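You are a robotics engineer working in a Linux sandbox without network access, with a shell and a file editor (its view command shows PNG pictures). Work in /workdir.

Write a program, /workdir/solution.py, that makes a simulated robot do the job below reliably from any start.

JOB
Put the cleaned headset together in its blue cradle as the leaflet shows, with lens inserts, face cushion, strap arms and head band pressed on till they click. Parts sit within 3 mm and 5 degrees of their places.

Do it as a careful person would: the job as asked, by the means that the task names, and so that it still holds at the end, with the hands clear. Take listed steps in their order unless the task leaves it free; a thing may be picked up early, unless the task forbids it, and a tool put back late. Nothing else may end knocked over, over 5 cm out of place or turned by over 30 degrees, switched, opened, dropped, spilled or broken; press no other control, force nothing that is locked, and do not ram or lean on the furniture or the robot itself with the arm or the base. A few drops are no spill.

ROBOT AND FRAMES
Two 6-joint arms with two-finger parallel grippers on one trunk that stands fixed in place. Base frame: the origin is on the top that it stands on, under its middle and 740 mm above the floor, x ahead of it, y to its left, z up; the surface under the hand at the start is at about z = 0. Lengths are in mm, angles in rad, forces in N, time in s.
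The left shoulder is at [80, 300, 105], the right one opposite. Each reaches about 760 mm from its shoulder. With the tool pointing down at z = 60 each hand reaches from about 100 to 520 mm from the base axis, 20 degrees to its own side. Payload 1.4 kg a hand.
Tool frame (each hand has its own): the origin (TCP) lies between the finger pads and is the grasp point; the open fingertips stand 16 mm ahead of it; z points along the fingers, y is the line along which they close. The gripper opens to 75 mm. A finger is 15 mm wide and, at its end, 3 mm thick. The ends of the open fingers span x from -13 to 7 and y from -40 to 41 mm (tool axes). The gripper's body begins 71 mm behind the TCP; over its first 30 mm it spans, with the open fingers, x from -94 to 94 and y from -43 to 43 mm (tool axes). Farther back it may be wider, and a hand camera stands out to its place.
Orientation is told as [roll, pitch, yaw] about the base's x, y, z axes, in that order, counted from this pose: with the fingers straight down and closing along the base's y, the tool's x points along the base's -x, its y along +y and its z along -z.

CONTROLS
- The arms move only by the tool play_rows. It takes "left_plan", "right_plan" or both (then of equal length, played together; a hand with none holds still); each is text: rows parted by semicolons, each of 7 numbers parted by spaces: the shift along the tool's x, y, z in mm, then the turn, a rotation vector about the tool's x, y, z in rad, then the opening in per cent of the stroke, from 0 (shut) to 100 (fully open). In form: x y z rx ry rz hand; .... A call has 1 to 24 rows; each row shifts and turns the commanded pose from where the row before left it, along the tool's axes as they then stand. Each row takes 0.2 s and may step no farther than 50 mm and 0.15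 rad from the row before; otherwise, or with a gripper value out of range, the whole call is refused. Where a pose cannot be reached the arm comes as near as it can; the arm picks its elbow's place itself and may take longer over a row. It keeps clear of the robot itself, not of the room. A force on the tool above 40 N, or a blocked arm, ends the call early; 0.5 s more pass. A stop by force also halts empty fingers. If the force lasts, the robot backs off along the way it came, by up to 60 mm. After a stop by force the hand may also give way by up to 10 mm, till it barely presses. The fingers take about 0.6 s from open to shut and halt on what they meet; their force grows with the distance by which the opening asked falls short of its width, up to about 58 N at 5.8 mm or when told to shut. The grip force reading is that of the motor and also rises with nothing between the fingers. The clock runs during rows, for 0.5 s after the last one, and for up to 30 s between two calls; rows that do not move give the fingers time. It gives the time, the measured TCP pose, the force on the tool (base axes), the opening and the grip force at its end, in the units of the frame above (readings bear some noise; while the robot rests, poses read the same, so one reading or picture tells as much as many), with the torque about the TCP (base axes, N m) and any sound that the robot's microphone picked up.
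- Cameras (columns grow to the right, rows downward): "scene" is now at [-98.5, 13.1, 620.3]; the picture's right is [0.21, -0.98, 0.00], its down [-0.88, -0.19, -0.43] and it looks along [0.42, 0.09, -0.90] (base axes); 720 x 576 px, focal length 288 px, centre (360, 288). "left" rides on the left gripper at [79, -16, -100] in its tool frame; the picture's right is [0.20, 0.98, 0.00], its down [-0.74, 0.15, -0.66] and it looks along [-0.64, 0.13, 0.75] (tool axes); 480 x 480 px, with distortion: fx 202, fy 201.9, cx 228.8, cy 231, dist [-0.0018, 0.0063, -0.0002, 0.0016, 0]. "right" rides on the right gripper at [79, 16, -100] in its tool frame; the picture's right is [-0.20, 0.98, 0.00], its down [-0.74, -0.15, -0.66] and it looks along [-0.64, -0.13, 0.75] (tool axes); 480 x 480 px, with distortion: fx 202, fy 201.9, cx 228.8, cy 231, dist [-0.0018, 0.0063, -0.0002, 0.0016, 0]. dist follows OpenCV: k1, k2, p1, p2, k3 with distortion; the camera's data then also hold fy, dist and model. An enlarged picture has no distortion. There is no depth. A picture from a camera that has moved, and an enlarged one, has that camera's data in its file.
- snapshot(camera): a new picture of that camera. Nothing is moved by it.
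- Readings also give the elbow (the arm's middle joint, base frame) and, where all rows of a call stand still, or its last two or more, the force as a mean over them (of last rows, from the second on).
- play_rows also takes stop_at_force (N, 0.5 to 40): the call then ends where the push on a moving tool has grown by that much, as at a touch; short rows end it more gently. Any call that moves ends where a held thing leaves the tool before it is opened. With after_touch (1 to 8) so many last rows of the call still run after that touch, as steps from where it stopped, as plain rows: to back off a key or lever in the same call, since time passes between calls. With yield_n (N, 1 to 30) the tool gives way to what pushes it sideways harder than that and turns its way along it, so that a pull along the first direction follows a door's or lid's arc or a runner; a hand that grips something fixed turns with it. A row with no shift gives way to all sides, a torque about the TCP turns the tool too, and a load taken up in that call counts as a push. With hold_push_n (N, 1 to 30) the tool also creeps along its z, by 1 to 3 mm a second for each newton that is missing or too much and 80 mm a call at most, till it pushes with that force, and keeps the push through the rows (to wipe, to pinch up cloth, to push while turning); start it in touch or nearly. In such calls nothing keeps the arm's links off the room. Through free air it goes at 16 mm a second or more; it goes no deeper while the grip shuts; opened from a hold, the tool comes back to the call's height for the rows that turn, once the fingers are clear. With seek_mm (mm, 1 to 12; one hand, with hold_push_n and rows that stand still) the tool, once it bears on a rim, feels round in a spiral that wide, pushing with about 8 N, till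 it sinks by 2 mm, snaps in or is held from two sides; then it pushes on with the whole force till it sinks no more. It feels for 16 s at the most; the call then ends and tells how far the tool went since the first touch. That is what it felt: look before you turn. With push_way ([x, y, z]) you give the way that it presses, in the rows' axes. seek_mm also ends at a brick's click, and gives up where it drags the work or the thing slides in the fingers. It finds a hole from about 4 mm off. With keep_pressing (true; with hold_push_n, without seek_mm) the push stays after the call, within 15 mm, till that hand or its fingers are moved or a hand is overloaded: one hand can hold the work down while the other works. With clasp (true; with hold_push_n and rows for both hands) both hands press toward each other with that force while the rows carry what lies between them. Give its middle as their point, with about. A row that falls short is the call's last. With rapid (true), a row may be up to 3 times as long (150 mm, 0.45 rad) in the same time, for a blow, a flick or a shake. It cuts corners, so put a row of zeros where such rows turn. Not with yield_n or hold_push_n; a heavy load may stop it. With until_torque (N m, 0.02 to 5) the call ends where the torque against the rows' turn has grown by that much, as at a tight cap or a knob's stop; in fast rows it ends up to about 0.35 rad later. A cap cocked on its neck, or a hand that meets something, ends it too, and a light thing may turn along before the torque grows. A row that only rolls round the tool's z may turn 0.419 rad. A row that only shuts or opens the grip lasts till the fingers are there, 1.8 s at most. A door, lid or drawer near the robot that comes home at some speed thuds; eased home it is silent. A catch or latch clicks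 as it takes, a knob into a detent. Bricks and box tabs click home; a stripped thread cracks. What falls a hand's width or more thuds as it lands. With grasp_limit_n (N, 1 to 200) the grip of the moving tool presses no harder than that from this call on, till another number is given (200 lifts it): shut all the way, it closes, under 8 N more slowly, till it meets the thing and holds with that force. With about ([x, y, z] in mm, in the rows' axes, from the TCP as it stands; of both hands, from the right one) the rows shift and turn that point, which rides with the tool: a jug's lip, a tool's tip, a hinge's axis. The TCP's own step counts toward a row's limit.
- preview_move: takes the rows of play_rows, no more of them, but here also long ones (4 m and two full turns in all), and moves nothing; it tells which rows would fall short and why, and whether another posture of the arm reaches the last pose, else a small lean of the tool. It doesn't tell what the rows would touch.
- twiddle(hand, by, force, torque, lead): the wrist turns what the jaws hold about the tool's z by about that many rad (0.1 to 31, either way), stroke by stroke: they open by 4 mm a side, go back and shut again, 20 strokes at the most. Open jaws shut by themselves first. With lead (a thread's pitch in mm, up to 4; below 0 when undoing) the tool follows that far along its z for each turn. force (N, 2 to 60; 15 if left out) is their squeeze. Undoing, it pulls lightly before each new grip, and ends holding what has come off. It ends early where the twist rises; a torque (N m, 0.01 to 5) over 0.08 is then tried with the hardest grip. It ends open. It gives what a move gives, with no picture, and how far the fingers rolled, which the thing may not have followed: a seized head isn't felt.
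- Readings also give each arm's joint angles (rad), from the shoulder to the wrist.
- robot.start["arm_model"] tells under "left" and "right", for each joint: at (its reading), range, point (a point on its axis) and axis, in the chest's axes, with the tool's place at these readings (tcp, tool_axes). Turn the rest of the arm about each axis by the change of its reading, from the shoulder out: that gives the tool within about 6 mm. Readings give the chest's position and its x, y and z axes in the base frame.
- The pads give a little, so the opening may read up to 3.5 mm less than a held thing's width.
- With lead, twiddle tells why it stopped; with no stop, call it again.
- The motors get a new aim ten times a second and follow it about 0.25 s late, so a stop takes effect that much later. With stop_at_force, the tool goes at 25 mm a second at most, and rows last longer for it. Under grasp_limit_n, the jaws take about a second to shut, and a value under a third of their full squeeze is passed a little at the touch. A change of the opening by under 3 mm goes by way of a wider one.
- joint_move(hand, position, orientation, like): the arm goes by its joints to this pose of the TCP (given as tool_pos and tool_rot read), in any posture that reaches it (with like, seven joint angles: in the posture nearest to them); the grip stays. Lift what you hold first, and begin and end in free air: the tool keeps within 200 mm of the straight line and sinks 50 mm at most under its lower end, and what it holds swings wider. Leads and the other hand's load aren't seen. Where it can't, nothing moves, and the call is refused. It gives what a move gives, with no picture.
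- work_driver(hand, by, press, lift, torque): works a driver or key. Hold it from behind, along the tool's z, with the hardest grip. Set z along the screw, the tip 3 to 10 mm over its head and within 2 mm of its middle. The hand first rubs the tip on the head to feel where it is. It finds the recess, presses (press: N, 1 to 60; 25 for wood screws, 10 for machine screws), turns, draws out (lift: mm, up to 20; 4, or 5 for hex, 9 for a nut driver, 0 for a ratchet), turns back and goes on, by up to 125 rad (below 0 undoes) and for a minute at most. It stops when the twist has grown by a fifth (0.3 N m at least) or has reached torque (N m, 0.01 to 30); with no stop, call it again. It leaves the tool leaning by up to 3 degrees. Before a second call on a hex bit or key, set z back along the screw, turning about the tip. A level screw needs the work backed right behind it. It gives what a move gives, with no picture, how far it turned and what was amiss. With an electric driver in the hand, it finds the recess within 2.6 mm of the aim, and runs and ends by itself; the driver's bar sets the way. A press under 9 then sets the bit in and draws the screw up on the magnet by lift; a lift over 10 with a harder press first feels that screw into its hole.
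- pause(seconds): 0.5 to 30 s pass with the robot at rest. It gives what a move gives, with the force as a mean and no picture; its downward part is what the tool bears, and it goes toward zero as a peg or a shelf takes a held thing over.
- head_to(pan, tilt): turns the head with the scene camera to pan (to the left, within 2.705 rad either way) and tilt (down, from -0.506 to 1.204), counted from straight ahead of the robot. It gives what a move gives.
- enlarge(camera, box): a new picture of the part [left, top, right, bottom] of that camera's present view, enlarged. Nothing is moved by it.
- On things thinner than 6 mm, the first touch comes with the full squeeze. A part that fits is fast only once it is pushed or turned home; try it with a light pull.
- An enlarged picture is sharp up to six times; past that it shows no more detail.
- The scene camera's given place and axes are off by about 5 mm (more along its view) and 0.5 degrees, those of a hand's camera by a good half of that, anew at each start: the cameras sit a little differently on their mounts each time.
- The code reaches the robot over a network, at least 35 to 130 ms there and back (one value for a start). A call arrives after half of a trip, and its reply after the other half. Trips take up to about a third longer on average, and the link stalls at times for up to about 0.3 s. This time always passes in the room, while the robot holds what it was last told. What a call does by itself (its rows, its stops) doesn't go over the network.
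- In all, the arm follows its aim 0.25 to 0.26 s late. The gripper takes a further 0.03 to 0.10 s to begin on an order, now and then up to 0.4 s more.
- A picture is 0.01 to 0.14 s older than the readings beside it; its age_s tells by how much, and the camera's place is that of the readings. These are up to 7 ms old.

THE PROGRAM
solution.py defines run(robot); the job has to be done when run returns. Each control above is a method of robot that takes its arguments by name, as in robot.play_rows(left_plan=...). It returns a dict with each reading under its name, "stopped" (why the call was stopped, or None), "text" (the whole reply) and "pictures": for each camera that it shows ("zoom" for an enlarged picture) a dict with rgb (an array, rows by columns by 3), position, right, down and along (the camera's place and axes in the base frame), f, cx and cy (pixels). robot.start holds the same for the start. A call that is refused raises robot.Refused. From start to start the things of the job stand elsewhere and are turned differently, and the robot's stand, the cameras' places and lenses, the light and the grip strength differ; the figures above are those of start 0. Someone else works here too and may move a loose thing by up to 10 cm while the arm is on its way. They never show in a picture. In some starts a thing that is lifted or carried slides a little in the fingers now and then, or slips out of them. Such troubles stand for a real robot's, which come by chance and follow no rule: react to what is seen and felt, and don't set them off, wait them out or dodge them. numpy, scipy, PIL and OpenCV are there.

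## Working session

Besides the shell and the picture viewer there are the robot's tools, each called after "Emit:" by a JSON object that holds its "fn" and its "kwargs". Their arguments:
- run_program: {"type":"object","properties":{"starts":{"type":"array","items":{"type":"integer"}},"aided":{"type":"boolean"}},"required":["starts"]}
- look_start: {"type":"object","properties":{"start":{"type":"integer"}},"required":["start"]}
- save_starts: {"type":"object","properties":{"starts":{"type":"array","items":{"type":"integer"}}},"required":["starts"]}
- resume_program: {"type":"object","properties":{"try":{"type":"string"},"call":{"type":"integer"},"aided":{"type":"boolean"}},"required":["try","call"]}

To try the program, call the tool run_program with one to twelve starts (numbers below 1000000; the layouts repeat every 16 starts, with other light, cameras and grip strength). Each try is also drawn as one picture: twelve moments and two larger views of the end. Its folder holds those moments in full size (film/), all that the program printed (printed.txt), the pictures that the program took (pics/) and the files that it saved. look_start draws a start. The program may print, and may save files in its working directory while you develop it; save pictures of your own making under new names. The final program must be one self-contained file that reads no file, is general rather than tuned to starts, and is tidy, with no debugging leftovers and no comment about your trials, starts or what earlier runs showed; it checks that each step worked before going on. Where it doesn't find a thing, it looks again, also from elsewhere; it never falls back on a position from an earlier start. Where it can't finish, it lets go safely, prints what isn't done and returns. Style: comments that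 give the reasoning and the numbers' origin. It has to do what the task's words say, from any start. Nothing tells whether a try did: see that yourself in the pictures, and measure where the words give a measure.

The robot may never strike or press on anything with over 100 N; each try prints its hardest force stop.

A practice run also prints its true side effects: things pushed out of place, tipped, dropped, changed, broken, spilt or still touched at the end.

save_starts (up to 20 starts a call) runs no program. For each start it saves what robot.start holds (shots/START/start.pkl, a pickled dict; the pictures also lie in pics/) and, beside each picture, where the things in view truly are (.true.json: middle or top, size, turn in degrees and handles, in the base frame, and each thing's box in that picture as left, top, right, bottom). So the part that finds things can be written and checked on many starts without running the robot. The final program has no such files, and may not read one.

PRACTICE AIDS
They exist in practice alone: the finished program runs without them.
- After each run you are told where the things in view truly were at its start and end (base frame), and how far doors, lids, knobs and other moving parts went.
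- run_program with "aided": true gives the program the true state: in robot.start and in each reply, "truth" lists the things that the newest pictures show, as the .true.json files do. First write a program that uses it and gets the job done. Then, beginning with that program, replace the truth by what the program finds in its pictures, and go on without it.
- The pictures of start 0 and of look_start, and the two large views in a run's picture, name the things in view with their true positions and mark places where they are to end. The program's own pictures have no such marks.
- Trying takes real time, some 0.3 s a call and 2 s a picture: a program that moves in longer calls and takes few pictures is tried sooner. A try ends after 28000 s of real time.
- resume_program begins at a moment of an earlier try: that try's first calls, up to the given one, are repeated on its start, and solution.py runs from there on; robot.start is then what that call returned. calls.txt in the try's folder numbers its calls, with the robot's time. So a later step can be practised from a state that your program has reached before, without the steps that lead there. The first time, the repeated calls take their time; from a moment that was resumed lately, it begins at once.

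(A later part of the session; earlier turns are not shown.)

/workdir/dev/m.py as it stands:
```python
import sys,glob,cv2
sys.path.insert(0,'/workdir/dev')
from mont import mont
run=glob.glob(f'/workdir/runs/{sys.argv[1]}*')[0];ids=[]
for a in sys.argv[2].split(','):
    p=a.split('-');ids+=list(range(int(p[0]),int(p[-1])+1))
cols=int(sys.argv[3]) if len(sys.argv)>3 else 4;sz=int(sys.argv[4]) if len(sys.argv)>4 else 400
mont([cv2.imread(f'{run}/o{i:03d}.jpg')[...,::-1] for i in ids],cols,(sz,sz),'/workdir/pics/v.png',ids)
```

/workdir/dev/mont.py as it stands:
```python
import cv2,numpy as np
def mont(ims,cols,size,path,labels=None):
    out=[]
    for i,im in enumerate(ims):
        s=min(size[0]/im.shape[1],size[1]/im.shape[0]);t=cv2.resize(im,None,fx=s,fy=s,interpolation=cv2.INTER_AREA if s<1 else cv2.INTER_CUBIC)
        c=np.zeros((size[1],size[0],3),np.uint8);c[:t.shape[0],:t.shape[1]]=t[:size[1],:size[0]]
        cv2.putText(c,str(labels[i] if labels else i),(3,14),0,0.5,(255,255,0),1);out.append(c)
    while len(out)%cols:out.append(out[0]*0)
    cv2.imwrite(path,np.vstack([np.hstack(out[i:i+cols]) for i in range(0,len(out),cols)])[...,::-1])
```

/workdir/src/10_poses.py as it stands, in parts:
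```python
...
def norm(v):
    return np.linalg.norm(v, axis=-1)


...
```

Emit:
{"fn": "run_program", "kwargs": {"starts": [22,23,24,25,26,27,28,29,30,31,32,33]}}

```text
start 22: the program ran to its end; ended at 451 s after 283 calls; force stops 0; side effects: none; picture: runs/016_start22/film.png
truly, at the start (base frame, mm): spacer frame middle [353.0, 350.0, 5.0], turned -121.0 degrees; lens insert middle [167.0, 162.0, 7.0], turned 108.0 degrees; strap arm middle [204.0, -42.0, 68.0], turned -103.0 degrees; lens insert middle [185.0, 249.0, 7.0], turned 33.0 degrees; strap arm middle [191.0, -97.0, 68.0], turned -103.0 degrees; face cushion middle [442.0, -71.0, 16.0], turned -75.0 degrees; head band middle [366.0, -213.0, 46.0], turned -8.0 degrees; headset visor middle [310.0, 100.0, 39.0], turned -90.0 degrees; leaflet middle [619.0, 100.0, 133.0], turned -90.0 degrees; slotted block middle [198.0, -69.0, 15.0], turned -103.0 degrees
truly, at the end (base frame, mm): spacer frame middle [310.0, 100.0, 58.0], turned -90.0 degrees; lens insert middle [314.0, 132.0, 60.0], turned 53.0 degrees; strap arm middle [310.0, 9.0, 83.0], turned -90.0 degrees; lens insert middle [314.0, 68.0, 60.0], turned -129.0 degrees; strap arm middle [309.0, 191.0, 83.0], turned -90.0 degrees; face cushion middle [310.0, 100.0, 79.0], turned -90.0 degrees; head band middle [310.0, 100.0, 167.0], turned 90.0 degrees; headset visor middle [310.0, 100.0, 39.0], turned -90.0 degrees; slotted block middle [198.0, -71.0, 15.0], turned -103.0 degrees; leaflet middle [619.0, 100.0, 133.0], turned -90.0 degrees
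The headset is together. | t 451.1 real 512

start 23: the program ran to its end; ended at 543 s after 328 calls; force stops 0; side effects: none; picture: runs/016_start23/film.png
truly, at the start (base frame, mm): spacer frame middle [225.0, 148.0, 5.0], turned 32.0 degrees; lens insert middle [514.0, -219.0, 7.0], turned -65.0 degrees; strap arm middle [489.0, -299.0, 68.0], turned -42.0 degrees; lens insert middle [222.0, -292.0, 7.0], turned 136.0 degrees; strap arm middle [531.0, -336.0, 68.0], turned -42.0 degrees; face cushion middle [486.0, -528.0, 16.0], turned 145.0 degrees; head band middle [328.0, -382.0, 46.0], turned 3.0 degrees; leaflet middle [543.0, 49.0, 133.0], turned -45.0 degrees
truly, at the end (base frame, mm): spacer frame middle [325.0, -170.0, 58.0], turned -45.0 degrees; lens insert middle [350.0, -189.0, 60.0], turned -45.0 degrees; strap arm middle [390.0, -234.0, 83.0], turned -45.0 degrees; lens insert middle [305.0, -144.0, 60.0], turned 36.0 degrees; strap arm middle [260.0, -105.0, 83.0], turned -45.0 degrees; face cushion middle [325.0, -170.0, 79.0], turned -45.0 degrees; head band middle [325.0, -170.0, 167.0], turned 135.0 degrees; headset visor middle [325.0, -170.0, 39.0], turned -45.0 degrees; slotted block middle [512.0, -319.0, 15.0], turned -43.0 degrees; leaflet middle [543.0, 49.0, 133.0], turned -45.0 degrees
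The headset is together. | t 542.6 real 625

start 24: the program ran to its end; ended at 487 s after 307 calls; force stops 0; side effects: none; picture: runs/016_start24/film.png
truly, at the start (base frame, mm): spacer frame middle [306.0, 321.0, 5.0], turned 156.0 degrees; lens insert middle [403.0, 473.0, 7.0], turned -132.0 degrees; strap arm middle [187.0, 43.0, 68.0], turned -96.0 degrees; lens insert middle [200.0, 163.0, 7.0], turned -116.0 degrees; strap arm middle [181.0, -13.0, 68.0], turned -96.0 degrees; face cushion middle [406.0, -221.0, 16.0], turned 137.0 degrees; head band middle [241.0, -363.0, 46.0], turned 169.0 degrees; headset visor middle [310.0, 100.0, 39.0], turned -90.0 degrees; leaflet middle [602.0, 98.0, 133.0], turned -91.0 degrees; slotted block middle [184.0, 15.0, 15.0], turned -96.0 degrees
truly, at the end (base frame, mm): spacer frame middle [310.0, 99.0, 58.0], turned -90.0 degrees; lens insert middle [314.0, 68.0, 60.0], turned -130.0 degrees; strap arm middle [309.0, 191.0, 83.0], turned -90.0 degrees; lens insert middle [314.0, 132.0, 60.0], turned -19.0 degrees; strap arm middle [310.0, 8.0, 83.0], turned -91.0 degrees; face cushion middle [310.0, 100.0, 79.0], turned -90.0 degrees; head band middle [310.0, 100.0, 167.0], turned -90.0 degrees; headset visor middle [310.0, 100.0, 39.0], turned -90.0 degrees; slotted block middle [184.0, 13.0, 15.0], turned -96.0 degrees
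The headset is together. | t 486.5 real 554

start 25: the program ran to its end; ended at 869 s after 544 calls; force stops 0; side effects: none; picture: runs/016_start25/film.png
truly, at the start (base frame, mm): spacer frame middle [290.0, 551.0, 5.0], turned -135.0 degrees; lens insert middle [163.0, 150.0, 7.0], turned 31.0 degrees; strap arm middle [263.0, 91.0, 68.0], turned -94.0 degrees; strap arm middle [259.0, 36.0, 68.0], turned -94.0 degrees; face cushion middle [409.0, -99.0, 16.0], turned -26.0 degrees; head band middle [197.0, -158.0, 46.0], turned 65.0 degrees; slotted block middle [261.0, 63.0, 15.0], turned -94.0 degrees; headset visor middle [310.0, 250.0, 39.0], turned -90.0 degrees
truly, at the end (base frame, mm): spacer frame middle [309.0, 250.0, 58.0], turned -90.0 degrees; lens insert middle [314.0, 282.0, 60.0], turned 80.0 degrees; strap arm middle [309.0, 159.0, 83.0], turned -89.0 degrees; lens insert middle [314.0, 218.0, 60.0], turned -146.0 degrees; strap arm middle [310.0, 342.0, 83.0], turned -90.0 degrees; face cushion middle [310.0, 250.0, 79.0], turned -90.0 degrees; head band middle [157.0, -117.0, 16.0], turned 75.0 degrees; headset visor middle [310.0, 250.0, 39.0], turned -90.0 degrees; slotted block middle [263.0, 61.0, 15.0], turned -94.0 degrees; leaflet middle [596.0, 275.0, 133.0], turned -87.0 degrees
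the lens insert is not seen where it should be
the lens insert is not seen where it should be
left arm: a row fell short
left arm: a row fell short
left arm: a row fell short
the face cushion is not seen where it should be
the fingers missed the head band
not found: head band
Not fitted: head band | t 869.2 real 831

start 26: the program ran to its end; ended at 483 s after 317 calls; force stops 0; side effects: none; picture: runs/016_start26/film.png
truly, at the start (base frame, mm): spacer frame middle [410.0, 300.0, 5.0], turned -101.0 degrees; lens insert middle [460.0, 118.0, 7.0], turned -82.0 degrees; strap arm middle [316.0, -162.0, 68.0], turned -64.0 degrees; lens insert middle [191.0, 185.0, 7.0], turned 174.0 degrees; strap arm middle [341.0, -213.0, 68.0], turned -64.0 degrees; face cushion middle [435.0, -170.0, 16.0], turned -88.0 degrees; head band middle [369.0, -350.0, 46.0], turned 153.0 degrees; slotted block middle [328.0, -188.0, 15.0], turned -64.0 degrees; headset visor middle [310.0, 50.0, 39.0], turned -90.0 degrees; leaflet middle [619.0, 50.0, 133.0], turned -90.0 degrees
truly, at the end (base frame, mm): spacer frame middle [310.0, 51.0, 58.0], turned -90.0 degrees; lens insert middle [314.0, 82.0, 60.0], turned -5.0 degrees; strap arm middle [310.0, 142.0, 83.0], turned -90.0 degrees; lens insert middle [314.0, 18.0, 60.0], turned -151.0 degrees; strap arm middle [310.0, -41.0, 83.0], turned -90.0 degrees; face cushion middle [310.0, 50.0, 79.0], turned -90.0 degrees; head band middle [310.0, 50.0, 167.0], turned -90.0 degrees; slotted block middle [332.0, -188.0, 15.0], turned -62.0 degrees; headset visor middle [310.0, 50.0, 39.0], turned -90.0 degrees
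The headset is together. | t 483.1 real 557

start 27: the program ran to its end; ended at 466 s after 297 calls; force stops 0; side effects: none; picture: runs/016_start27/film.png
truly, at the start (base frame, mm): spacer frame middle [428.0, 327.0, 5.0], turned -74.0 degrees; lens insert middle [231.0, 259.0, 7.0], turned 98.0 degrees; strap arm middle [231.0, -158.0, 68.0], turned -90.0 degrees; strap arm middle [231.0, -214.0, 68.0], turned -90.0 degrees; face cushion middle [346.0, -175.0, 16.0], turned -94.0 degrees; head band middle [392.0, -333.0, 46.0], turned 165.0 degrees; slotted block middle [231.0, -186.0, 15.0], turned -90.0 degrees; headset visor middle [310.0, 50.0, 39.0], turned -90.0 degrees; leaflet middle [619.0, 50.0, 133.0], turned -90.0 degrees
truly, at the end (base frame, mm): spacer frame middle [310.0, 50.0, 58.0], turned -90.0 degrees; lens insert middle [314.0, 18.0, 60.0], turned 109.0 degrees; strap arm middle [310.0, 142.0, 83.0], turned -90.0 degrees; lens insert middle [314.0, 82.0, 60.0], turned -74.0 degrees; strap arm middle [309.0, -41.0, 83.0], turned -90.0 degrees; face cushion middle [310.0, 50.0, 79.0], turned -90.0 degrees; head band middle [310.0, 50.0, 167.0], turned -90.0 degrees; slotted block middle [231.0, -188.0, 15.0], turned -87.0 degrees; headset visor middle [310.0, 50.0, 39.0], turned -90.0 degrees
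The headset is together. | t 465.8 real 532

start 28: the program ran to its end; ended at 817 s after 467 calls; force stops 0; side effects: none; picture: runs/016_start28/film.png
truly, at the start (base frame, mm): spacer frame middle [387.0, 264.0, 5.0], turned -134.0 degrees; lens insert middle [240.0, 331.0, 7.0], turned 105.0 degrees; strap arm middle [394.0, -231.0, 68.0], turned -90.0 degrees; lens insert middle [132.0, 31.0, 7.0], turned 114.0 degrees; strap arm middle [394.0, -288.0, 68.0], turned -90.0 degrees; face cushion middle [427.0, -444.0, 16.0], turned 38.0 degrees; head band middle [150.0, -178.0, 46.0], turned -99.0 degrees; slotted block middle [394.0, -258.0, 15.0], turned -89.0 degrees; headset visor middle [310.0, -50.0, 39.0], turned -90.0 degrees; leaflet middle [617.0, -31.0, 133.0], turned -90.0 degrees
truly, at the end (base frame, mm): spacer frame middle [311.0, -50.0, 58.0], turned -90.0 degrees; lens insert middle [314.0, -18.0, 60.0], turned 119.0 degrees; strap arm middle [311.0, 41.0, 83.0], turned -91.0 degrees; lens insert middle [314.0, -82.0, 60.0], turned -120.0 degrees; strap arm middle [310.0, -141.0, 83.0], turned -90.0 degrees; face cushion middle [310.0, -50.0, 79.0], turned -90.0 degrees; head band middle [310.0, -50.0, 167.0], turned -90.0 degrees; slotted block middle [395.0, -259.0, 15.0], turned -89.0 degrees; headset visor middle [310.0, -50.0, 39.0], turned -90.0 degrees
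right arm: no clear way
right arm: no clear way
right arm: no clear way
right arm: no clear way
the strap arm is not seen where it should be
The headset is together. | t 817.5 real 908

start 29: the program crashed; ended at 748 s after 437 calls; force stops 0; side effects: hs arm1 is still touched; picture: runs/016_start29/film.png
truly, at the start (base frame, mm): spacer frame middle [234.0, 500.0, 5.0], turned 104.0 degrees; lens insert middle [361.0, 98.0, 7.0], turned 171.0 degrees; strap arm middle [256.0, -50.0, 68.0], turned -101.0 degrees; lens insert middle [62.0, 114.0, 7.0], turned -69.0 degrees; strap arm middle [246.0, -105.0, 68.0], turned -101.0 degrees; face cushion middle [368.0, -222.0, 16.0], turned 20.0 degrees; head band middle [409.0, -74.0, 46.0], turned -3.0 degrees; leaflet middle [512.0, 229.0, 133.0], turned -89.0 degrees; headset visor middle [260.0, 150.0, 39.0], turned -90.0 degrees; slotted block middle [251.0, -77.0, 15.0], turned -101.0 degrees
truly, at the end (base frame, mm): spacer frame middle [260.0, 150.0, 58.0], turned -90.0 degrees; lens insert middle [264.0, 118.0, 60.0], turned 140.0 degrees; strap arm middle [257.0, -46.0, 68.0], turned -100.0 degrees; lens insert middle [264.0, 182.0, 60.0], turned -90.0 degrees; strap arm middle [252.0, 232.0, 183.0], turned -125.0 degrees; face cushion middle [260.0, 150.0, 79.0], turned -90.0 degrees; head band middle [409.0, -74.0, 46.0], turned -3.0 degrees; headset visor middle [260.0, 150.0, 39.0], turned -90.0 degrees; leaflet middle [513.0, 229.0, 133.0], turned -89.0 degrees; slotted block middle [252.0, -76.0, 15.0], turned -100.0 degrees
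eal 817
Traceback (most recent call last):
  File "solution.py", line 1640, in new
    res=old(self,*a,**k);return res
  File "solution.py", line 1126, in sight
    raise Setback(f"the {target.name} is not seen where it should be")
<run_path>.Setback: the cradle is not seen where it should be

During handling of the above exception, another exception occurred:

Traceback (most recent call last):
  File "solution.py", line 1707, in run
    try: _run(robot)
         ~~~~^^^^^^^
  File "solution.py", line 1589, in run
    step()
    ~~~~^^
  File "solution.py", line 1580, in work
    self.install(like)
    ~~~~~~~~~~~~^^^^^^
  File "solution.py", line 1568, in install
    self.deliver(arm, grasp, place, self.pick(arm, part, grasp))
    ~~~~~~~~~~~~^^^^^^^^^^^^^^^^^^^^^^^^^^^^^^^^^^^^^^^^^^^^^^^^
  File "solution.py", line 1550, in deliver
    return self.put(arm, grasp, place)
           ~~~~~~~~^^^^^^^^^^^^^^^^^^^
  File "solution.py", line 1452, in put
    self.fit_on(arm, goal, 0)
    ~~~~~~~~~~~^^^^^^^^^^^^^^
  File "solution.py", line 1640, in new
    res=old(self,*a,**k);return res
  File "solution.py", line 1502, in fit_on
    self.approach(arm, lambda: self.tool_over(arm, goal, goal.entry + 7), target)
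    ~~~~~~~~~~~~~^^^^^^^^^^^^^^^^^^^^^^^^^^^^^^^^^^^^^^^^^^^^^^^^^^^^^^^^^^^^^^^^
  File "solution.py", line 1370, in approach
    self.scene.sight(arm, target, doubt)
    ~~~~~~~~~~~~~~~~^^^^^^^^^^^^^^^^^^^^
  File "solution.py", line 1642, in new
    report(self,a,DBG['fits'][n0:],pre,res)
    ~~~~~~^^^^^^^^^^^^^^^^^^^^^^^^^^^^^^^^^
  File "solution.py", line 1652, in r_sight
    print('  sight' if len(a)>2 else '  feel',record('sight',pairs),'FAIL' if res=='FAIL' else '',len(fits),shares(fit,pairs),'|',tw(inv(pre[0])@arm.tool.local),tw(pose(-PAD)@arm.held.local@inv(pre[1])@pose(PAD)) if arm.held else '')
                                              ~~~~~~^^^^^^^^^^^^^^^
  File "solution.py", line 1620, in record
    with open('views.pkl','ab') as f: pickle.dump(dict(n=ids[0],tag=tag,local={k:f.local for k,f in F.items()},parent={k:N.get(id(f.parent)) for k,f in F.items()},headgiven=sc.head.parent.local,known=[N[id(t)] for t in sc.known],
                                                         ~~~^^^
IndexError: list index out of range

start 30: the program ran to its end; ended at 591 s after 375 calls; force stops 0; side effects: none; picture: runs/016_start30/film.png
truly, at the start (base frame, mm): spacer frame middle [223.0, 343.0, 5.0], turned -126.0 degrees; lens insert middle [110.0, 123.0, 7.0], turned -60.0 degrees; strap arm middle [162.0, -127.0, 68.0], turned -79.0 degrees; lens insert middle [421.0, 222.0, 7.0], turned -96.0 degrees; strap arm middle [172.0, -182.0, 68.0], turned -79.0 degrees; face cushion middle [321.0, -192.0, 16.0], turned -90.0 degrees; head band middle [425.0, -379.0, 46.0], turned 48.0 degrees; headset visor middle [310.0, 50.0, 39.0], turned -90.0 degrees; slotted block middle [167.0, -154.0, 15.0], turned -79.0 degrees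; leaflet middle [613.0, -12.0, 133.0], turned -91.0 degrees
truly, at the end (base frame, mm): spacer frame middle [310.0, 50.0, 58.0], turned -90.0 degrees; lens insert middle [314.0, 82.0, 60.0], turned -75.0 degrees; strap arm middle [310.0, 141.0, 83.0], turned -90.0 degrees; lens insert middle [314.0, 18.0, 60.0], turned -50.0 degrees; strap arm middle [310.0, -41.0, 83.0], turned -90.0 degrees; face cushion middle [310.0, 50.0, 79.0], turned -90.0 degrees; head band middle [310.0, 50.0, 167.0], turned 90.0 degrees; slotted block middle [168.0, -151.0, 15.0], turned -78.0 degrees; headset visor middle [310.0, 50.0, 39.0], turned -90.0 degrees
the lens insert did not go home
the strap arm did not slip on
The headset is together. | t 590.8 real 653

start 31: the program ran to its end; ended at 517 s after 306 calls; force stops 0; side effects: none; picture: runs/016_start31/film.png
truly, at the start (base frame, mm): spacer frame middle [419.0, 344.0, 5.0], turned -43.0 degrees; lens insert middle [135.0, 111.0, 7.0], turned -122.0 degrees; strap arm middle [244.0, -156.0, 68.0], turned -93.0 degrees; lens insert middle [255.0, 258.0, 7.0], turned 90.0 degrees; strap arm middle [242.0, -212.0, 68.0], turned -93.0 degrees; face cushion middle [415.0, -129.0, 16.0], turned -171.0 degrees; head band middle [298.0, -386.0, 46.0], turned 1.0 degrees; slotted block middle [243.0, -184.0, 15.0], turned -93.0 degrees; headset visor middle [310.0, 50.0, 39.0], turned -90.0 degrees; leaflet middle [621.0, 31.0, 133.0], turned -90.0 degrees
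truly, at the end (base frame, mm): spacer frame middle [310.0, 50.0, 58.0], turned -90.0 degrees; lens insert middle [314.0, 82.0, 60.0], turned 81.0 degrees; strap arm middle [310.0, -41.0, 83.0], turned -90.0 degrees; lens insert middle [314.0, 18.0, 60.0], turned 110.0 degrees; strap arm middle [310.0, 142.0, 83.0], turned -90.0 degrees; face cushion middle [310.0, 50.0, 79.0], turned -90.0 degrees; head band middle [310.0, 50.0, 167.0], turned 90.0 degrees; slotted block middle [244.0, -182.0, 15.0], turned -93.0 degrees; headset visor middle [310.0, 50.0, 39.0], turned -90.0 degrees
the lens insert is not seen where it should be
The headset is together. | t 517.0 real 581

start 32: the program ran to its end; ended at 806 s after 487 calls; force stops 0; side effects: none; picture: runs/016_start32/film.png
truly, at the start (base frame, mm): spacer frame middle [132.0, 483.0, 5.0], turned -82.0 degrees; lens insert middle [431.0, 120.0, 7.0], turned 28.0 degrees; strap arm middle [171.0, 19.0, 68.0], turned -74.0 degrees; lens insert middle [443.0, 390.0, 7.0], turned -99.0 degrees; strap arm middle [186.0, -35.0, 68.0], turned -74.0 degrees; face cushion middle [417.0, -82.0, 16.0], turned -87.0 degrees; head band middle [452.0, -280.0, 46.0], turned 147.0 degrees; headset visor middle [310.0, 150.0, 39.0], turned -90.0 degrees; leaflet middle [596.0, 79.0, 133.0], turned -84.0 degrees; slotted block middle [179.0, -8.0, 15.0], turned -74.0 degrees
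truly, at the end (base frame, mm): spacer frame middle [310.0, 150.0, 58.0], turned -90.0 degrees; lens insert middle [314.0, 182.0, 60.0], turned 125.0 degrees; strap arm middle [309.0, 241.0, 83.0], turned 90.0 degrees; lens insert middle [314.0, 118.0, 60.0], turned -70.0 degrees; strap arm middle [310.0, 59.0, 83.0], turned -90.0 degrees; face cushion middle [310.0, 150.0, 79.0], turned -90.0 degrees; head band middle [310.0, 150.0, 167.0], turned -89.0 degrees; headset visor middle [310.0, 150.0, 39.0], turned -90.0 degrees; slotted block middle [180.0, -12.0, 15.0], turned -74.0 degrees; leaflet middle [596.0, 79.0, 133.0], turned -84.0 degrees
the head band cannot be made out in the fingers
the head band cannot be put there as it lies in the fingers
the head band cannot be put there as it lies in the fingers
the head band cannot be put there as it lies in the fingers
right arm: stopped in row 7 (right hand): the held thing left the tool; the commanded pose is now the measured
the head band cannot be made out in the fingers
the head band cannot be put there as it lies in the fingers
the head band cannot be made out in the fingers
the head band cannot be put there as it lies in the fingers
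The headset is together. | t 805.5 real 818

start 33: the program ran to its end; ended at 490 s after 313 calls; force stops 0; side effects: none; picture: runs/016_start33/film.png
truly, at the start (base frame, mm): spacer frame middle [411.0, 316.0, 5.0], turned 29.0 degrees; lens insert middle [162.0, 84.0, 7.0], turned -31.0 degrees; strap arm middle [229.0, -105.0, 68.0], turned -96.0 degrees; lens insert middle [453.0, 78.0, 7.0], turned -104.0 degrees; strap arm middle [223.0, -161.0, 68.0], turned -96.0 degrees; face cushion middle [363.0, -153.0, 16.0], turned 176.0 degrees; head band middle [365.0, -351.0, 46.0], turned -16.0 degrees; slotted block middle [226.0, -133.0, 15.0], turned -96.0 degrees; headset visor middle [310.0, 50.0, 39.0], turned -90.0 degrees; leaflet middle [619.0, 50.0, 133.0], turned -90.0 degrees
truly, at the end (base frame, mm): spacer frame middle [310.0, 50.0, 58.0], turned -90.0 degrees; lens insert middle [314.0, 82.0, 60.0], turned 170.0 degrees; strap arm middle [310.0, -42.0, 83.0], turned -90.0 degrees; lens insert middle [314.0, 18.0, 60.0], turned 81.0 degrees; strap arm middle [310.0, 141.0, 83.0], turned -89.0 degrees; face cushion middle [310.0, 50.0, 79.0], turned -90.0 degrees; head band middle [310.0, 50.0, 167.0], turned 91.0 degrees; slotted block middle [226.0, -132.0, 15.0], turned -96.0 degrees; headset visor middle [310.0, 50.0, 39.0], turned -90.0 degrees
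The headset is together. | t 489.9 real 567
```

```bash
cd /workdir
grep -v "confirm\|look_round" runs/016_start25/log.txt | grep -B3 -A3 "fell short\|fingers missed\|>>text" | cut -c1-330 | head -60; grep -v "confirm\|look_round" runs/016_start25/log.txt | grep -A14 "== head band" | cut -c1-200
```

```text
the lens insert is not seen where it should be
== lens insert [156.9 394.  -46.9] left w 46 lean 15 seat [320.7 223.4  53.1 -89.9] t 298.5 real 304
  sight [57]  1 ins97 | [  2.  -26.6   7.3   0.8  -0.4  -0.9] 
left arm: a row fell short
== lens insert [154.6 394.   87.3] left w 46 lean 15 seat [320.7 223.4  53.1 -89.9] t 314.0 real 321
  sight [63]  1 ins97 | [ 11.2 -20.6  -5.    1.6   0.4  -0.3] 
left arm: a row fell short
== lens insert [152.8 394.  116.9] left w 46 lean 0 seat [320.7 223.4  53.1 -89.9] t 334.6 real 342
  sight [69]  1 ins98 | [ 3.7 -2.1  1.2  0.  -0.8  0.2] 
  sight [70]  1 ins89 | [ 0.1 -2.  -3.8  0.7  0.7 -0.3] 
left arm: a row fell short
== lens insert [151.1 394.6 101.7] left w 46 lean 15 seat [320.7 223.4  53.1 -89.9] t 357.3 real 365
  sight [76]  1 ins100 | [-12.7   9.1  -5.8   0.2  -1.1   0. ] 
  sight [77]  1 ins79 | [-0.3  0.9  0.5 -0.2 -0.2 -0.1] 
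--
  sight [159]  1 ban93 | [ 0.7  0.4  0.9  0.  -0.4 -0. ] 
  sight [160]  1 ban93 | [-0.5  0.2  0.2 -0.1 -0.1  0.1] 
   trim left [-0.4 -0.2 14.8] leeway 0.44
the fingers missed the head band
not found: head band
Not fitted: head band
== head band [ 203.2 -152.9 -114.8] left w 61.8 lean 28 seat [316.4 255.5 121.5 -90.1] t 744.9 real 733
  sight [157]  1 ban92 | [ 8.4 -0.3  0.8 -0.6  0.2  0.6] 
  sight [158]  1 ban93 | [ 0.6 -0.7  0.4  0.1 -0.  -0.1] 
  sight [159]  1 ban93 | [ 0.7  0.4  0.9  0.  -0.4 -0. ] 
  sight [160]  1 ban93 | [-0.5  0.2  0.2 -0.1 -0.1  0.1] 
   trim left [-0.4 -0.2 14.8] leeway 0.44
the fingers missed the head band
not found: head band
Not fitted: head band
```

```bash
cd /workdir && grep -v "confirm\|look_round" runs/016_start29/log.txt | tail -12 | cut -c1-200; echo ==== 32;  grep -v "confirm\|look_round" runs/016_start32/log.txt | grep -A70 "== head band" | cut -c1-200
```

```text
  sight [198] FAIL 2 blo0 arm0 arm0 | [0. 0. 0. 0. 0. 0.] 
the strap arm is not seen where it should be
== strap arm [ 314.8 -152.8 -124.4] left w 6 lean 44 seat [264.7 236.5  22.8 -90.1] t 688.6 real 773
  sight [219] FAIL 2 ban94 blo17 arm6 arm0 | [0. 0. 0. 0. 0. 0.] 
the strap arm is not seen where it should be
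== strap arm [ 249.5 -109.8  112.8] right w 22 lean 52 seat [264.7 236.5  22.8 -90.1] t 710.6 real 795
  sight [227]  1 cra92 vis58 ban97 fra92 ins0 ins0 blo9 cus59 arm25 arm79 | [ 4.1  0.9 -0.3 -0.1  0.5 -0.1] 
  sight [228]  1 cra86 vis0 ban100 fra0 ins0 ins0 blo12 cus70 arm21 arm88 | [-0.1  1.4 -0.4 -0.3  0.1  0. ] 
  sight [229]  1 cra0 vis0 ban0 fra0 ins0 ins0 blo4 cus0 arm27 arm88 | [ 0.7  0.5  0.5 -0.   0.   0. ] 
 held 20.0 off plan [ 0.3 -0.7 -0.1  0.2 -0.2  0.6]
  feel [230]  3 arm80 | [0. 0. 0. 0. 0. 0.] [ 0.1 -0.2  0.2  0.1 -1.   0. ]
 fit_on FAIL off [  1.2   0.4 102.2  -2.9  -6.    0.2] F [-2.7, -8.8, -5.0] clicks 0 t 747.8
==== 32
== head band [ 443.3 -281.1  -32.9] right w 33.5 lean 44 seat [303.3 150.2 121.6 -89.9] t 542.8 real 609
  sight [136]  1 ban99 | [ -1.1 -11.2   5.9   0.7   0.6  -0.4] 
  sight [137]  1 ban97 | [ 0.4  0.1  0.6 -0.1  0.1  0.1] 
  sight [138]  1 ban93 | [ 0.4  0.8 -0.3 -0.1  0.3  0. ] 
 held 33.1 off plan [ 0.2  0.4  0.4 -0.3  0.1 -0.7]
  feel [139]  2 ban96 | [0. 0. 0. 0. 0. 0.] [ 0.5 -0.1 -0.7 -0.4 -0.2  0.5]
  sight [140]  3 cra0 vis0 arm0 cus94 ins0 fra0 ban92 | [ 7.3 -2.2  4.9  0.9  0.8 -0.2] [ 3.7  0.1  2.8  0.9 -0.5  0.4]
  sight [141]  2 cra0 vis0 arm0 cus92 ins0 fra0 ban94 | [ 0.8  1.7  0.9 -0.1  0.1  0.1] [ 0. -0.  0.  0.  0.  0.]
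   trim left [ 0.1  2.5  1.9 -0.2  2.4  0.6] leeway -0.00
  sight [142, 143] FAIL 4 ban55/92 | [-0.3  0.1  0.3 -0.  -0.1  0. ] [-0. -0. -0.  0.  0.  0.]
 fit_on FAIL off [ 2.9 -0.  25.7 -0.4  0.3  0.1] F [-0.4, -0.2, 0.7] clicks 0 t 582.7
the head band cannot be made out in the fingers
  feel [144]  2 ban95 | [0. 0. 0. 0. 0. 0.] [ 0.2 -0.   0.1  0.1 -0.1 -0. ]
the head band cannot be put there as it lies in the fingers
  feel [145]  2 ban95 | [0. 0. 0. 0. 0. 0.] [ 0.  0.  0. -0. -0.  0.]
the head band cannot be put there as it lies in the fingers
  feel [146]  2 ban94 | [0. 0. 0. 0. 0. 0.] [-0.  -0.   0.1  0.   0.1  0. ]
the head band cannot be put there as it lies in the fingers
  feel [147]  2 ban95 | [0. 0. 0. 0. 0. 0.] [-0.1  0.   0.2 -0.   0.2 -0. ]
   lowered to [-1.9 -0.   3. ] clicks 0
== head band [198.8   2.7 119.9] right w 33.5 lean 52 seat [303.3 150.2 121.6 -89.9] t 620.0 real 675
  sight [149]  1 cra86 vis80 ban95 arm77 arm87 cus74 ins0 ins0 blo86 fra100 | [ 2.9 -6.4  0.1  1.   0.3 -0.4] 
  sight [150]  1 cra92 vis72 ban96 arm58 arm98 cus86 ins0 ins0 blo83 fra100 | [ 0.5 -0.4 -0.8  0.1 -0.1 -0. ] 
  sight [151]  1 cra86 vis74 ban90 arm60 arm97 cus84 ins0 ins0 blo80 fra100 | [ 0.3  0.   0.1 -0.1  0.1  0. ] 
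 held 33.1 off plan [-0.3 -0.1 -0.2 -0.4 -0.4 -0.5]
  >> 642.6 stopped stopped in row 7 (right hand): the held thing left the tool; the commanded pose is now the measured one
right arm: stopped in row 7 (right hand): the held thing left the tool; the commanded pose is now the measured one
== head band [199.4   2.5 -59.2] right w 33.5 lean 44 seat [303.2 150.3 121.6 -90. ] t 651.1 real 696
  sight [153]  1 cra82 vis78 arm87 arm97 cus77 ins0 ins0 blo89 fra0 ban98 | [ 0.1  1.2  0.2 -0.1  0.1 -0. ] 
  sight [154]  1 cra86 vis73 arm0 arm100 cus76 ins0 ins0 blo87 fra0 ban97 | [ 0.1 -0.9  0.8 -0.1 -0.   0.1] 
  sight [155]  1 cra85 vis77 arm64 arm95 cus77 ins0 ins0 blo87 fra100 ban96 | [ 0.3 -0.2 -0.4 -0.1  0.  -0.1] 
 held 33.1 off plan [ 0.9  0.6  0.8 -0.  -0.1 -0.1]
  feel [156]  2 ban96 | [0. 0. 0. 0. 0. 0.] [-0.3 -0.2 -0.5  0.1 -0.6  0. ]
  sight [157]  3 cra0 vis0 arm0 cus91 ins0 fra0 ban88 | [-0.3  0.5  1.2  0.3  0.1  0.1] [ 2.5  0.   1.7  0.1 -0.   0.3]
  sight [158]  2 cra0 vis0 arm0 cus94 ins0 fra0 ban94 | [ 0.1  0.7  0.1 -0.2  0.  -0. ] [ 0. -0.  0.  0.  0. -0.]
   trim left [4.2 6.2 0.5 4.1 6.2 2. ] leeway -0.01
  sight [159, 160] FAIL 4 ban57/92 | [ 0.5 -0.   0.2  0.   0.1 -0. ] [-0.  0. -0.  0.  0.  0.]
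 fit_on FAIL off [ 5.9 -4.3 25.2 -0.4 -0.4  0. ] F [5.3, 7.2, 8.2] clicks 0 t 690.3
the head band cannot be made out in the fingers
  feel [161]  2 ban94 | [0. 0. 0. 0. 0. 0.] [-0.2 -0.   0.6 -0.   0.4  0. ]
the head band cannot be put there as it lies in the fingers
  feel [162]  2 ban94 | [0. 0. 0. 0. 0. 0.] [-0.1 -0.   0.1 -0.   0.   0. ]
  sight [163]  2 cra0 vis0 arm0 cus95 ins0 fra0 ban92 | [-0.1  1.5 -0.4 -0.2 -0.2 -0.5] [ 0.  0. -0.  0.  0.  0.]
  sight [164]  2 cra96 vis0 arm0 cus96 ins0 fra0 ban94 | [ 0.3 -0.4  1.1 -0.   0.   0.1] [ 0. -0.  0.  0. -0. -0.]
   trim left [ -1.2  -2.   -4.7  -1.2  -2.1 -10.3] leeway 0.01
  sight [165, 166] FAIL 4 ban61/87 | [ 1.  -0.4  0.7  0.1  0.1 -0. ] [-0.  0. -0.  0.  0.  0.]
 fit_on FAIL off [-2.4  0.7 15.8  0.8  1.9 -0.1] F [1.3, 1.6, -0.6] clicks 0 t 709.5
the head band cannot be made out in the fingers
  feel [167]  2 ban94 | [0. 0. 0. 0. 0. 0.] [ 0.   0.  -0.   0.  -0.1 -0. ]
the head band cannot be put there as it lies in the fingers
  feel [168]  2 ban95 | [0. 0. 0. 0. 0. 0.] [-0.1  0.   0.2 -0.   0.1  0. ]
   lowered to [2.3 2.3 1.9] clicks 0
== head band [306.4 -54.   30.8] left w 61.8 lean 36 seat [303.2 150.2 121.6 -89.9] t 746.6 real 776
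  sight [170]  1 ban88 | [ 1.8  1.9 -0.1 -0.5 -0.2  0.2] 
  sight [171]  1 ban89 | [-0.3 -0.8 -0.2 -0.  -0.1  0. ] 
  sight [172]  1 ban91 | [ 0.2 -0.6  0.3  0.1  0.1 -0.1] 
 held 62.8 off plan [ 2.4 -0.1  0.   0.2  0.4 -0.3]
  feel [173]  2 ban92 | [0. 0. 0. 0. 0. 0.] [-0.2  0.4  0.1 -0.1 -0.1  0. ]
  sight [174]  2 cra0 vis0 arm98 arm100 cus96 ins0 ins82 fra97 ban92 | [ 2.3 -2.  -2.  -0.  -0.   0.5] [ 0.  0.  0. -0.  0.  0.]
  sight [175]  2 cra0 vis0 arm98 arm98 cus96 ins74 ins78 fra90 ban92 | [-0.5  0.5  0.7 -0.1  0.1 -0.1] [ 0. -0.  0.  0. -0. -0.]
   trim left [ 0.2 -0.8  0.3 -0.7 -0.8  0.1] leeway 0.30
  sight [176, 177]  3 cra0/96 vis0/74 ins72/0 ins73/78 fra80/95 cus97/96 arm98/100 arm100/98 ban91/98 | [-0.2  0.4  0.1 -0.   0.  -0.1] [ 0.3  0.2 -0.1  0.1 -0.1  0. ]
   miss 0.7 24.7 F [0.4, -0.4, 0.4]
  >> 792.7 heard snap
   lowered to [-1.3  2.3  0.8] clicks 1
 fit_on  off [-0.9 -0.9  0.8  0.3 -0.8  0.1] F [3.9, -3.9, 7.1] clicks 1 t 792.7
 press  off [-0.9 -0.9  0.8  0.3 -0.8  0.1] F [3.9, -3.9, 7.1] clicks 1 t 792.7
The headset is together.
```

```bash
cd /workdir && cat > dev/slides.py <<'E'
import sys,glob,re,numpy as np
for f in sorted(sum([glob.glob(f'/workdir/runs/{a}*/log.txt') for a in sys.argv[1:]],[])):
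    part='';out=[]
    for l in open(f):
        if l.startswith('=='): part=re.sub(r'\[.*?\]','',l[3:]).split(' seat')[0].split(' STOP')[0].replace('  ',' ')
        if l.startswith(('  sight','  feel')):
            v=re.findall(r'\[([^\]]*)\]',l.split('|')[1])
            if len(v)==2:
                t=np.array(v[1].split(),float)
                if np.linalg.norm(t[:3])>2.2 or np.linalg.norm(t[3:])>2.5: out.append(f'{part} {l.split()[0]}{l.split()[1]} {t}')
        if 'left the tool' in l and l.startswith('  >>'): out.append(part+' LOST')
    print(f.split('/')[-2],*out,sep='\n     ')
E
python3 dev/slides.py 014 015 016; python3 dev/m.py 016_start25 157-160 4 400 && cp pics/v.png pics/v1.png; python3 dev/m.py 016_start32 139-143,149 3 480
```

```text
014_start10
015_start16
     head band right w 33.5 lean 52 LOST
015_start17
     head band right w 33.5 lean 36 sight[116] [ 4.5  0.1  5.6  0.2  0.1 -0.2]
015_start18
     face cushion right w 12.6 lean 30 sight[74] [ 1.5 -0.2  2.1  0.7 -0.5 -0.2]
015_start19
     lens insert right w 46 lean 15 feel[27] [ 2.1 -0.1  1.7  0.   1.3  0.1]
     lens insert right w 46 lean 15 sight[30, [ 1.2  0.3 -2.6  0.3  0.1  0. ]
     spacer frame left w 7.7 lean 15 feel[65] [ 0.3  0.6  0.5 -2.6  0.2  0.2]
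015_start20
     head band right w 33.5 lean 44 sight[109, [-0.5 -0.5  2.2 -0.3  0.5 -0.1]
015_start21
     head band left w 61.8 lean 36 feel[136] [-2.2  0.   1.4 -0.  -0.4  0. ]
016_start22
016_start23
016_start24
     head band right w 33.5 lean 44 sight[110, [-1.  -0.3  3.2 -0.4  1.1 -0.2]
016_start25
     lens insert left w 46 lean 15 feel[79] [-0.3  5.2  1.3 -0.7  0.1  0.2]
016_start26
     lens insert left w 46 lean 0 feel[39] [ 0.8  1.9 -2.5 -0.7 -0.2  0.1]
     strap arm left w 22 lean 36 feel[81] [-2.6 -0.   0.3 -0.2  1.3  0.1]
016_start27
016_start28
     face cushion right w 12.6 lean 0 sight[114] [-0.1 -0.2  2.2  0.6  0.4 -0.5]
     strap arm right w 6 lean 36 sight[161] [ 1.7  0.1  1.5  0.4 -1.8 -0.8]
     head band left w 33.5 lean 52 sight[186, [ 3.7  0.5  4.1  0.4 -0.5  0.4]
016_start29
     face cushion right w 12.6 lean 0 feel[96] [-0.8  0.6  0.4 -0.9  0.2  4.5]
016_start30
016_start31
     lens insert left w 46 lean 15 feel[34] [ 0.4 -2.8  0.  -0.4  0.2  0. ]
016_start32
     head band right w 33.5 lean 44 sight[140] [ 3.7  0.1  2.8  0.9 -0.5  0.4]
     head band right w 33.5 lean 52 LOST
     head band right w 33.5 lean 44 sight[157] [ 2.5  0.   1.7  0.1 -0.   0.3]
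016_start33
```

View /workdir/pics/v1.png

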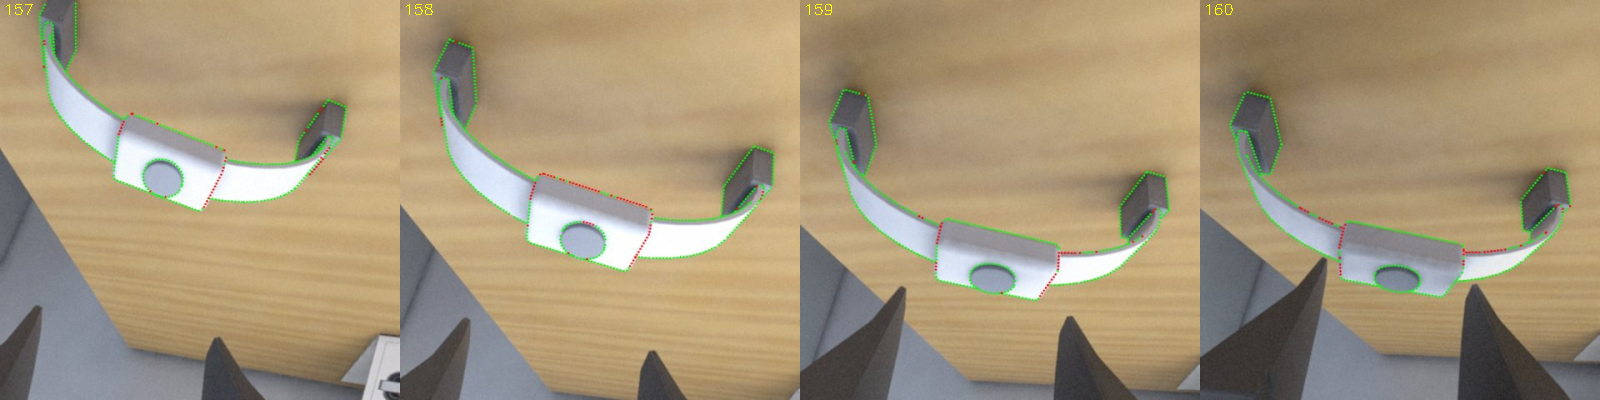

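View /workdir/pics/v.png

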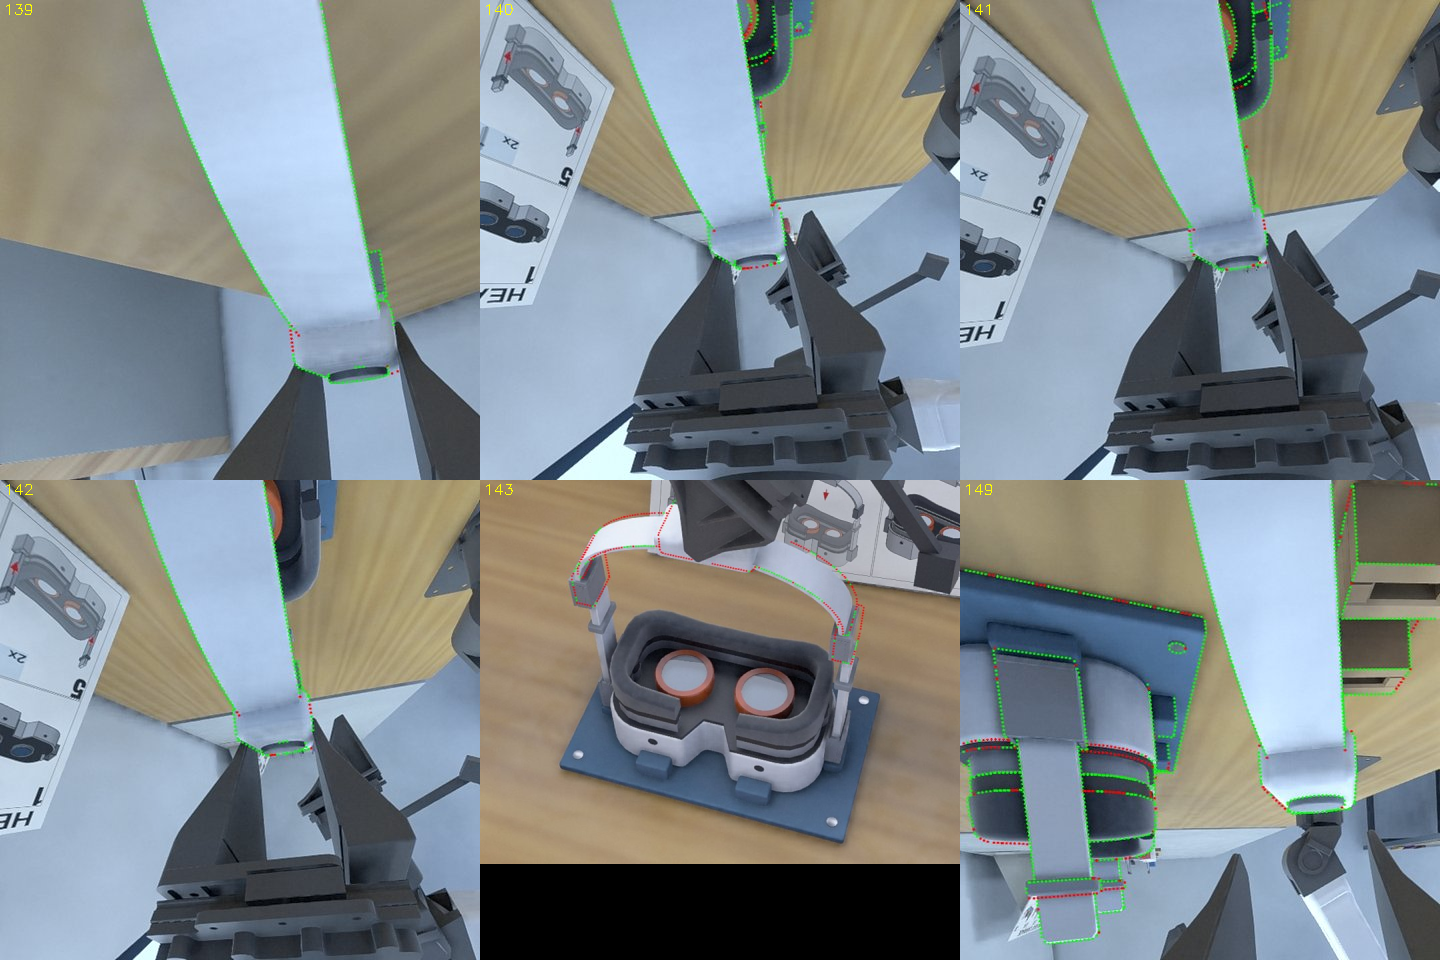

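```bash
cd /workdir && ls runs/016_start25 | grep -v "^o" ; ls runs/016_start25/film; grep -n "" runs/016_start25/calls.txt | awk -F'[ ]+' '{print}' | cut -c1-160 | sed -n '440,475p'
```

```text
calls.txt
film
film.png
log.txt
pics
printed.txt
solution.py
views.pkl
00_0s.png
01_26s.png
02_70s.png
03_95s.png
04_130s.png
05_215s.png
06_266s.png
07_375s.png
08_466s.png
09_576s.png
10_798s.png
11_869s.png
440:440 718.9 s enlarge
441:441 722.2 s play_rows
442:442 723.9 s play_rows
443:443 725.5 s play_rows
444:444 725.6 s enlarge
445:445 725.7 s enlarge
446:446 728.6 s play_rows
447:447 729.8 s play_rows
448:448 731.0 s play_rows
449:449 732.2 s play_rows
450:450 733.4 s play_rows
451:451 734.6 s play_rows
452:452 736.0 s play_rows
453:453 738.0 s play_rows
454:454 740.0 s play_rows
455:455 744.9 s play_rows
456:456 745.0 s enlarge
457:457 754.2 s play_rows
458:458 758.6 s play_rows
459:459 758.7 s enlarge
460:460 761.0 s play_rows
461:461 761.1 s enlarge
462:462 763.4 s play_rows
463:463 763.5 s enlarge
464:464 766.1 s play_rows
465:465 766.2 s enlarge
466:466 768.1 s play_rows
467:467 769.3 s play_rows
468:468 770.5 s play_rows
469:469 771.8 s play_rows
470:470 774.1 s play_rows
471:471 776.4 s play_rows
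472:472 778.0 s play_rows
473:473 783.4 s play_rows
474:474 788.2 s play_rows
475:475 788.4 s enlarge
```

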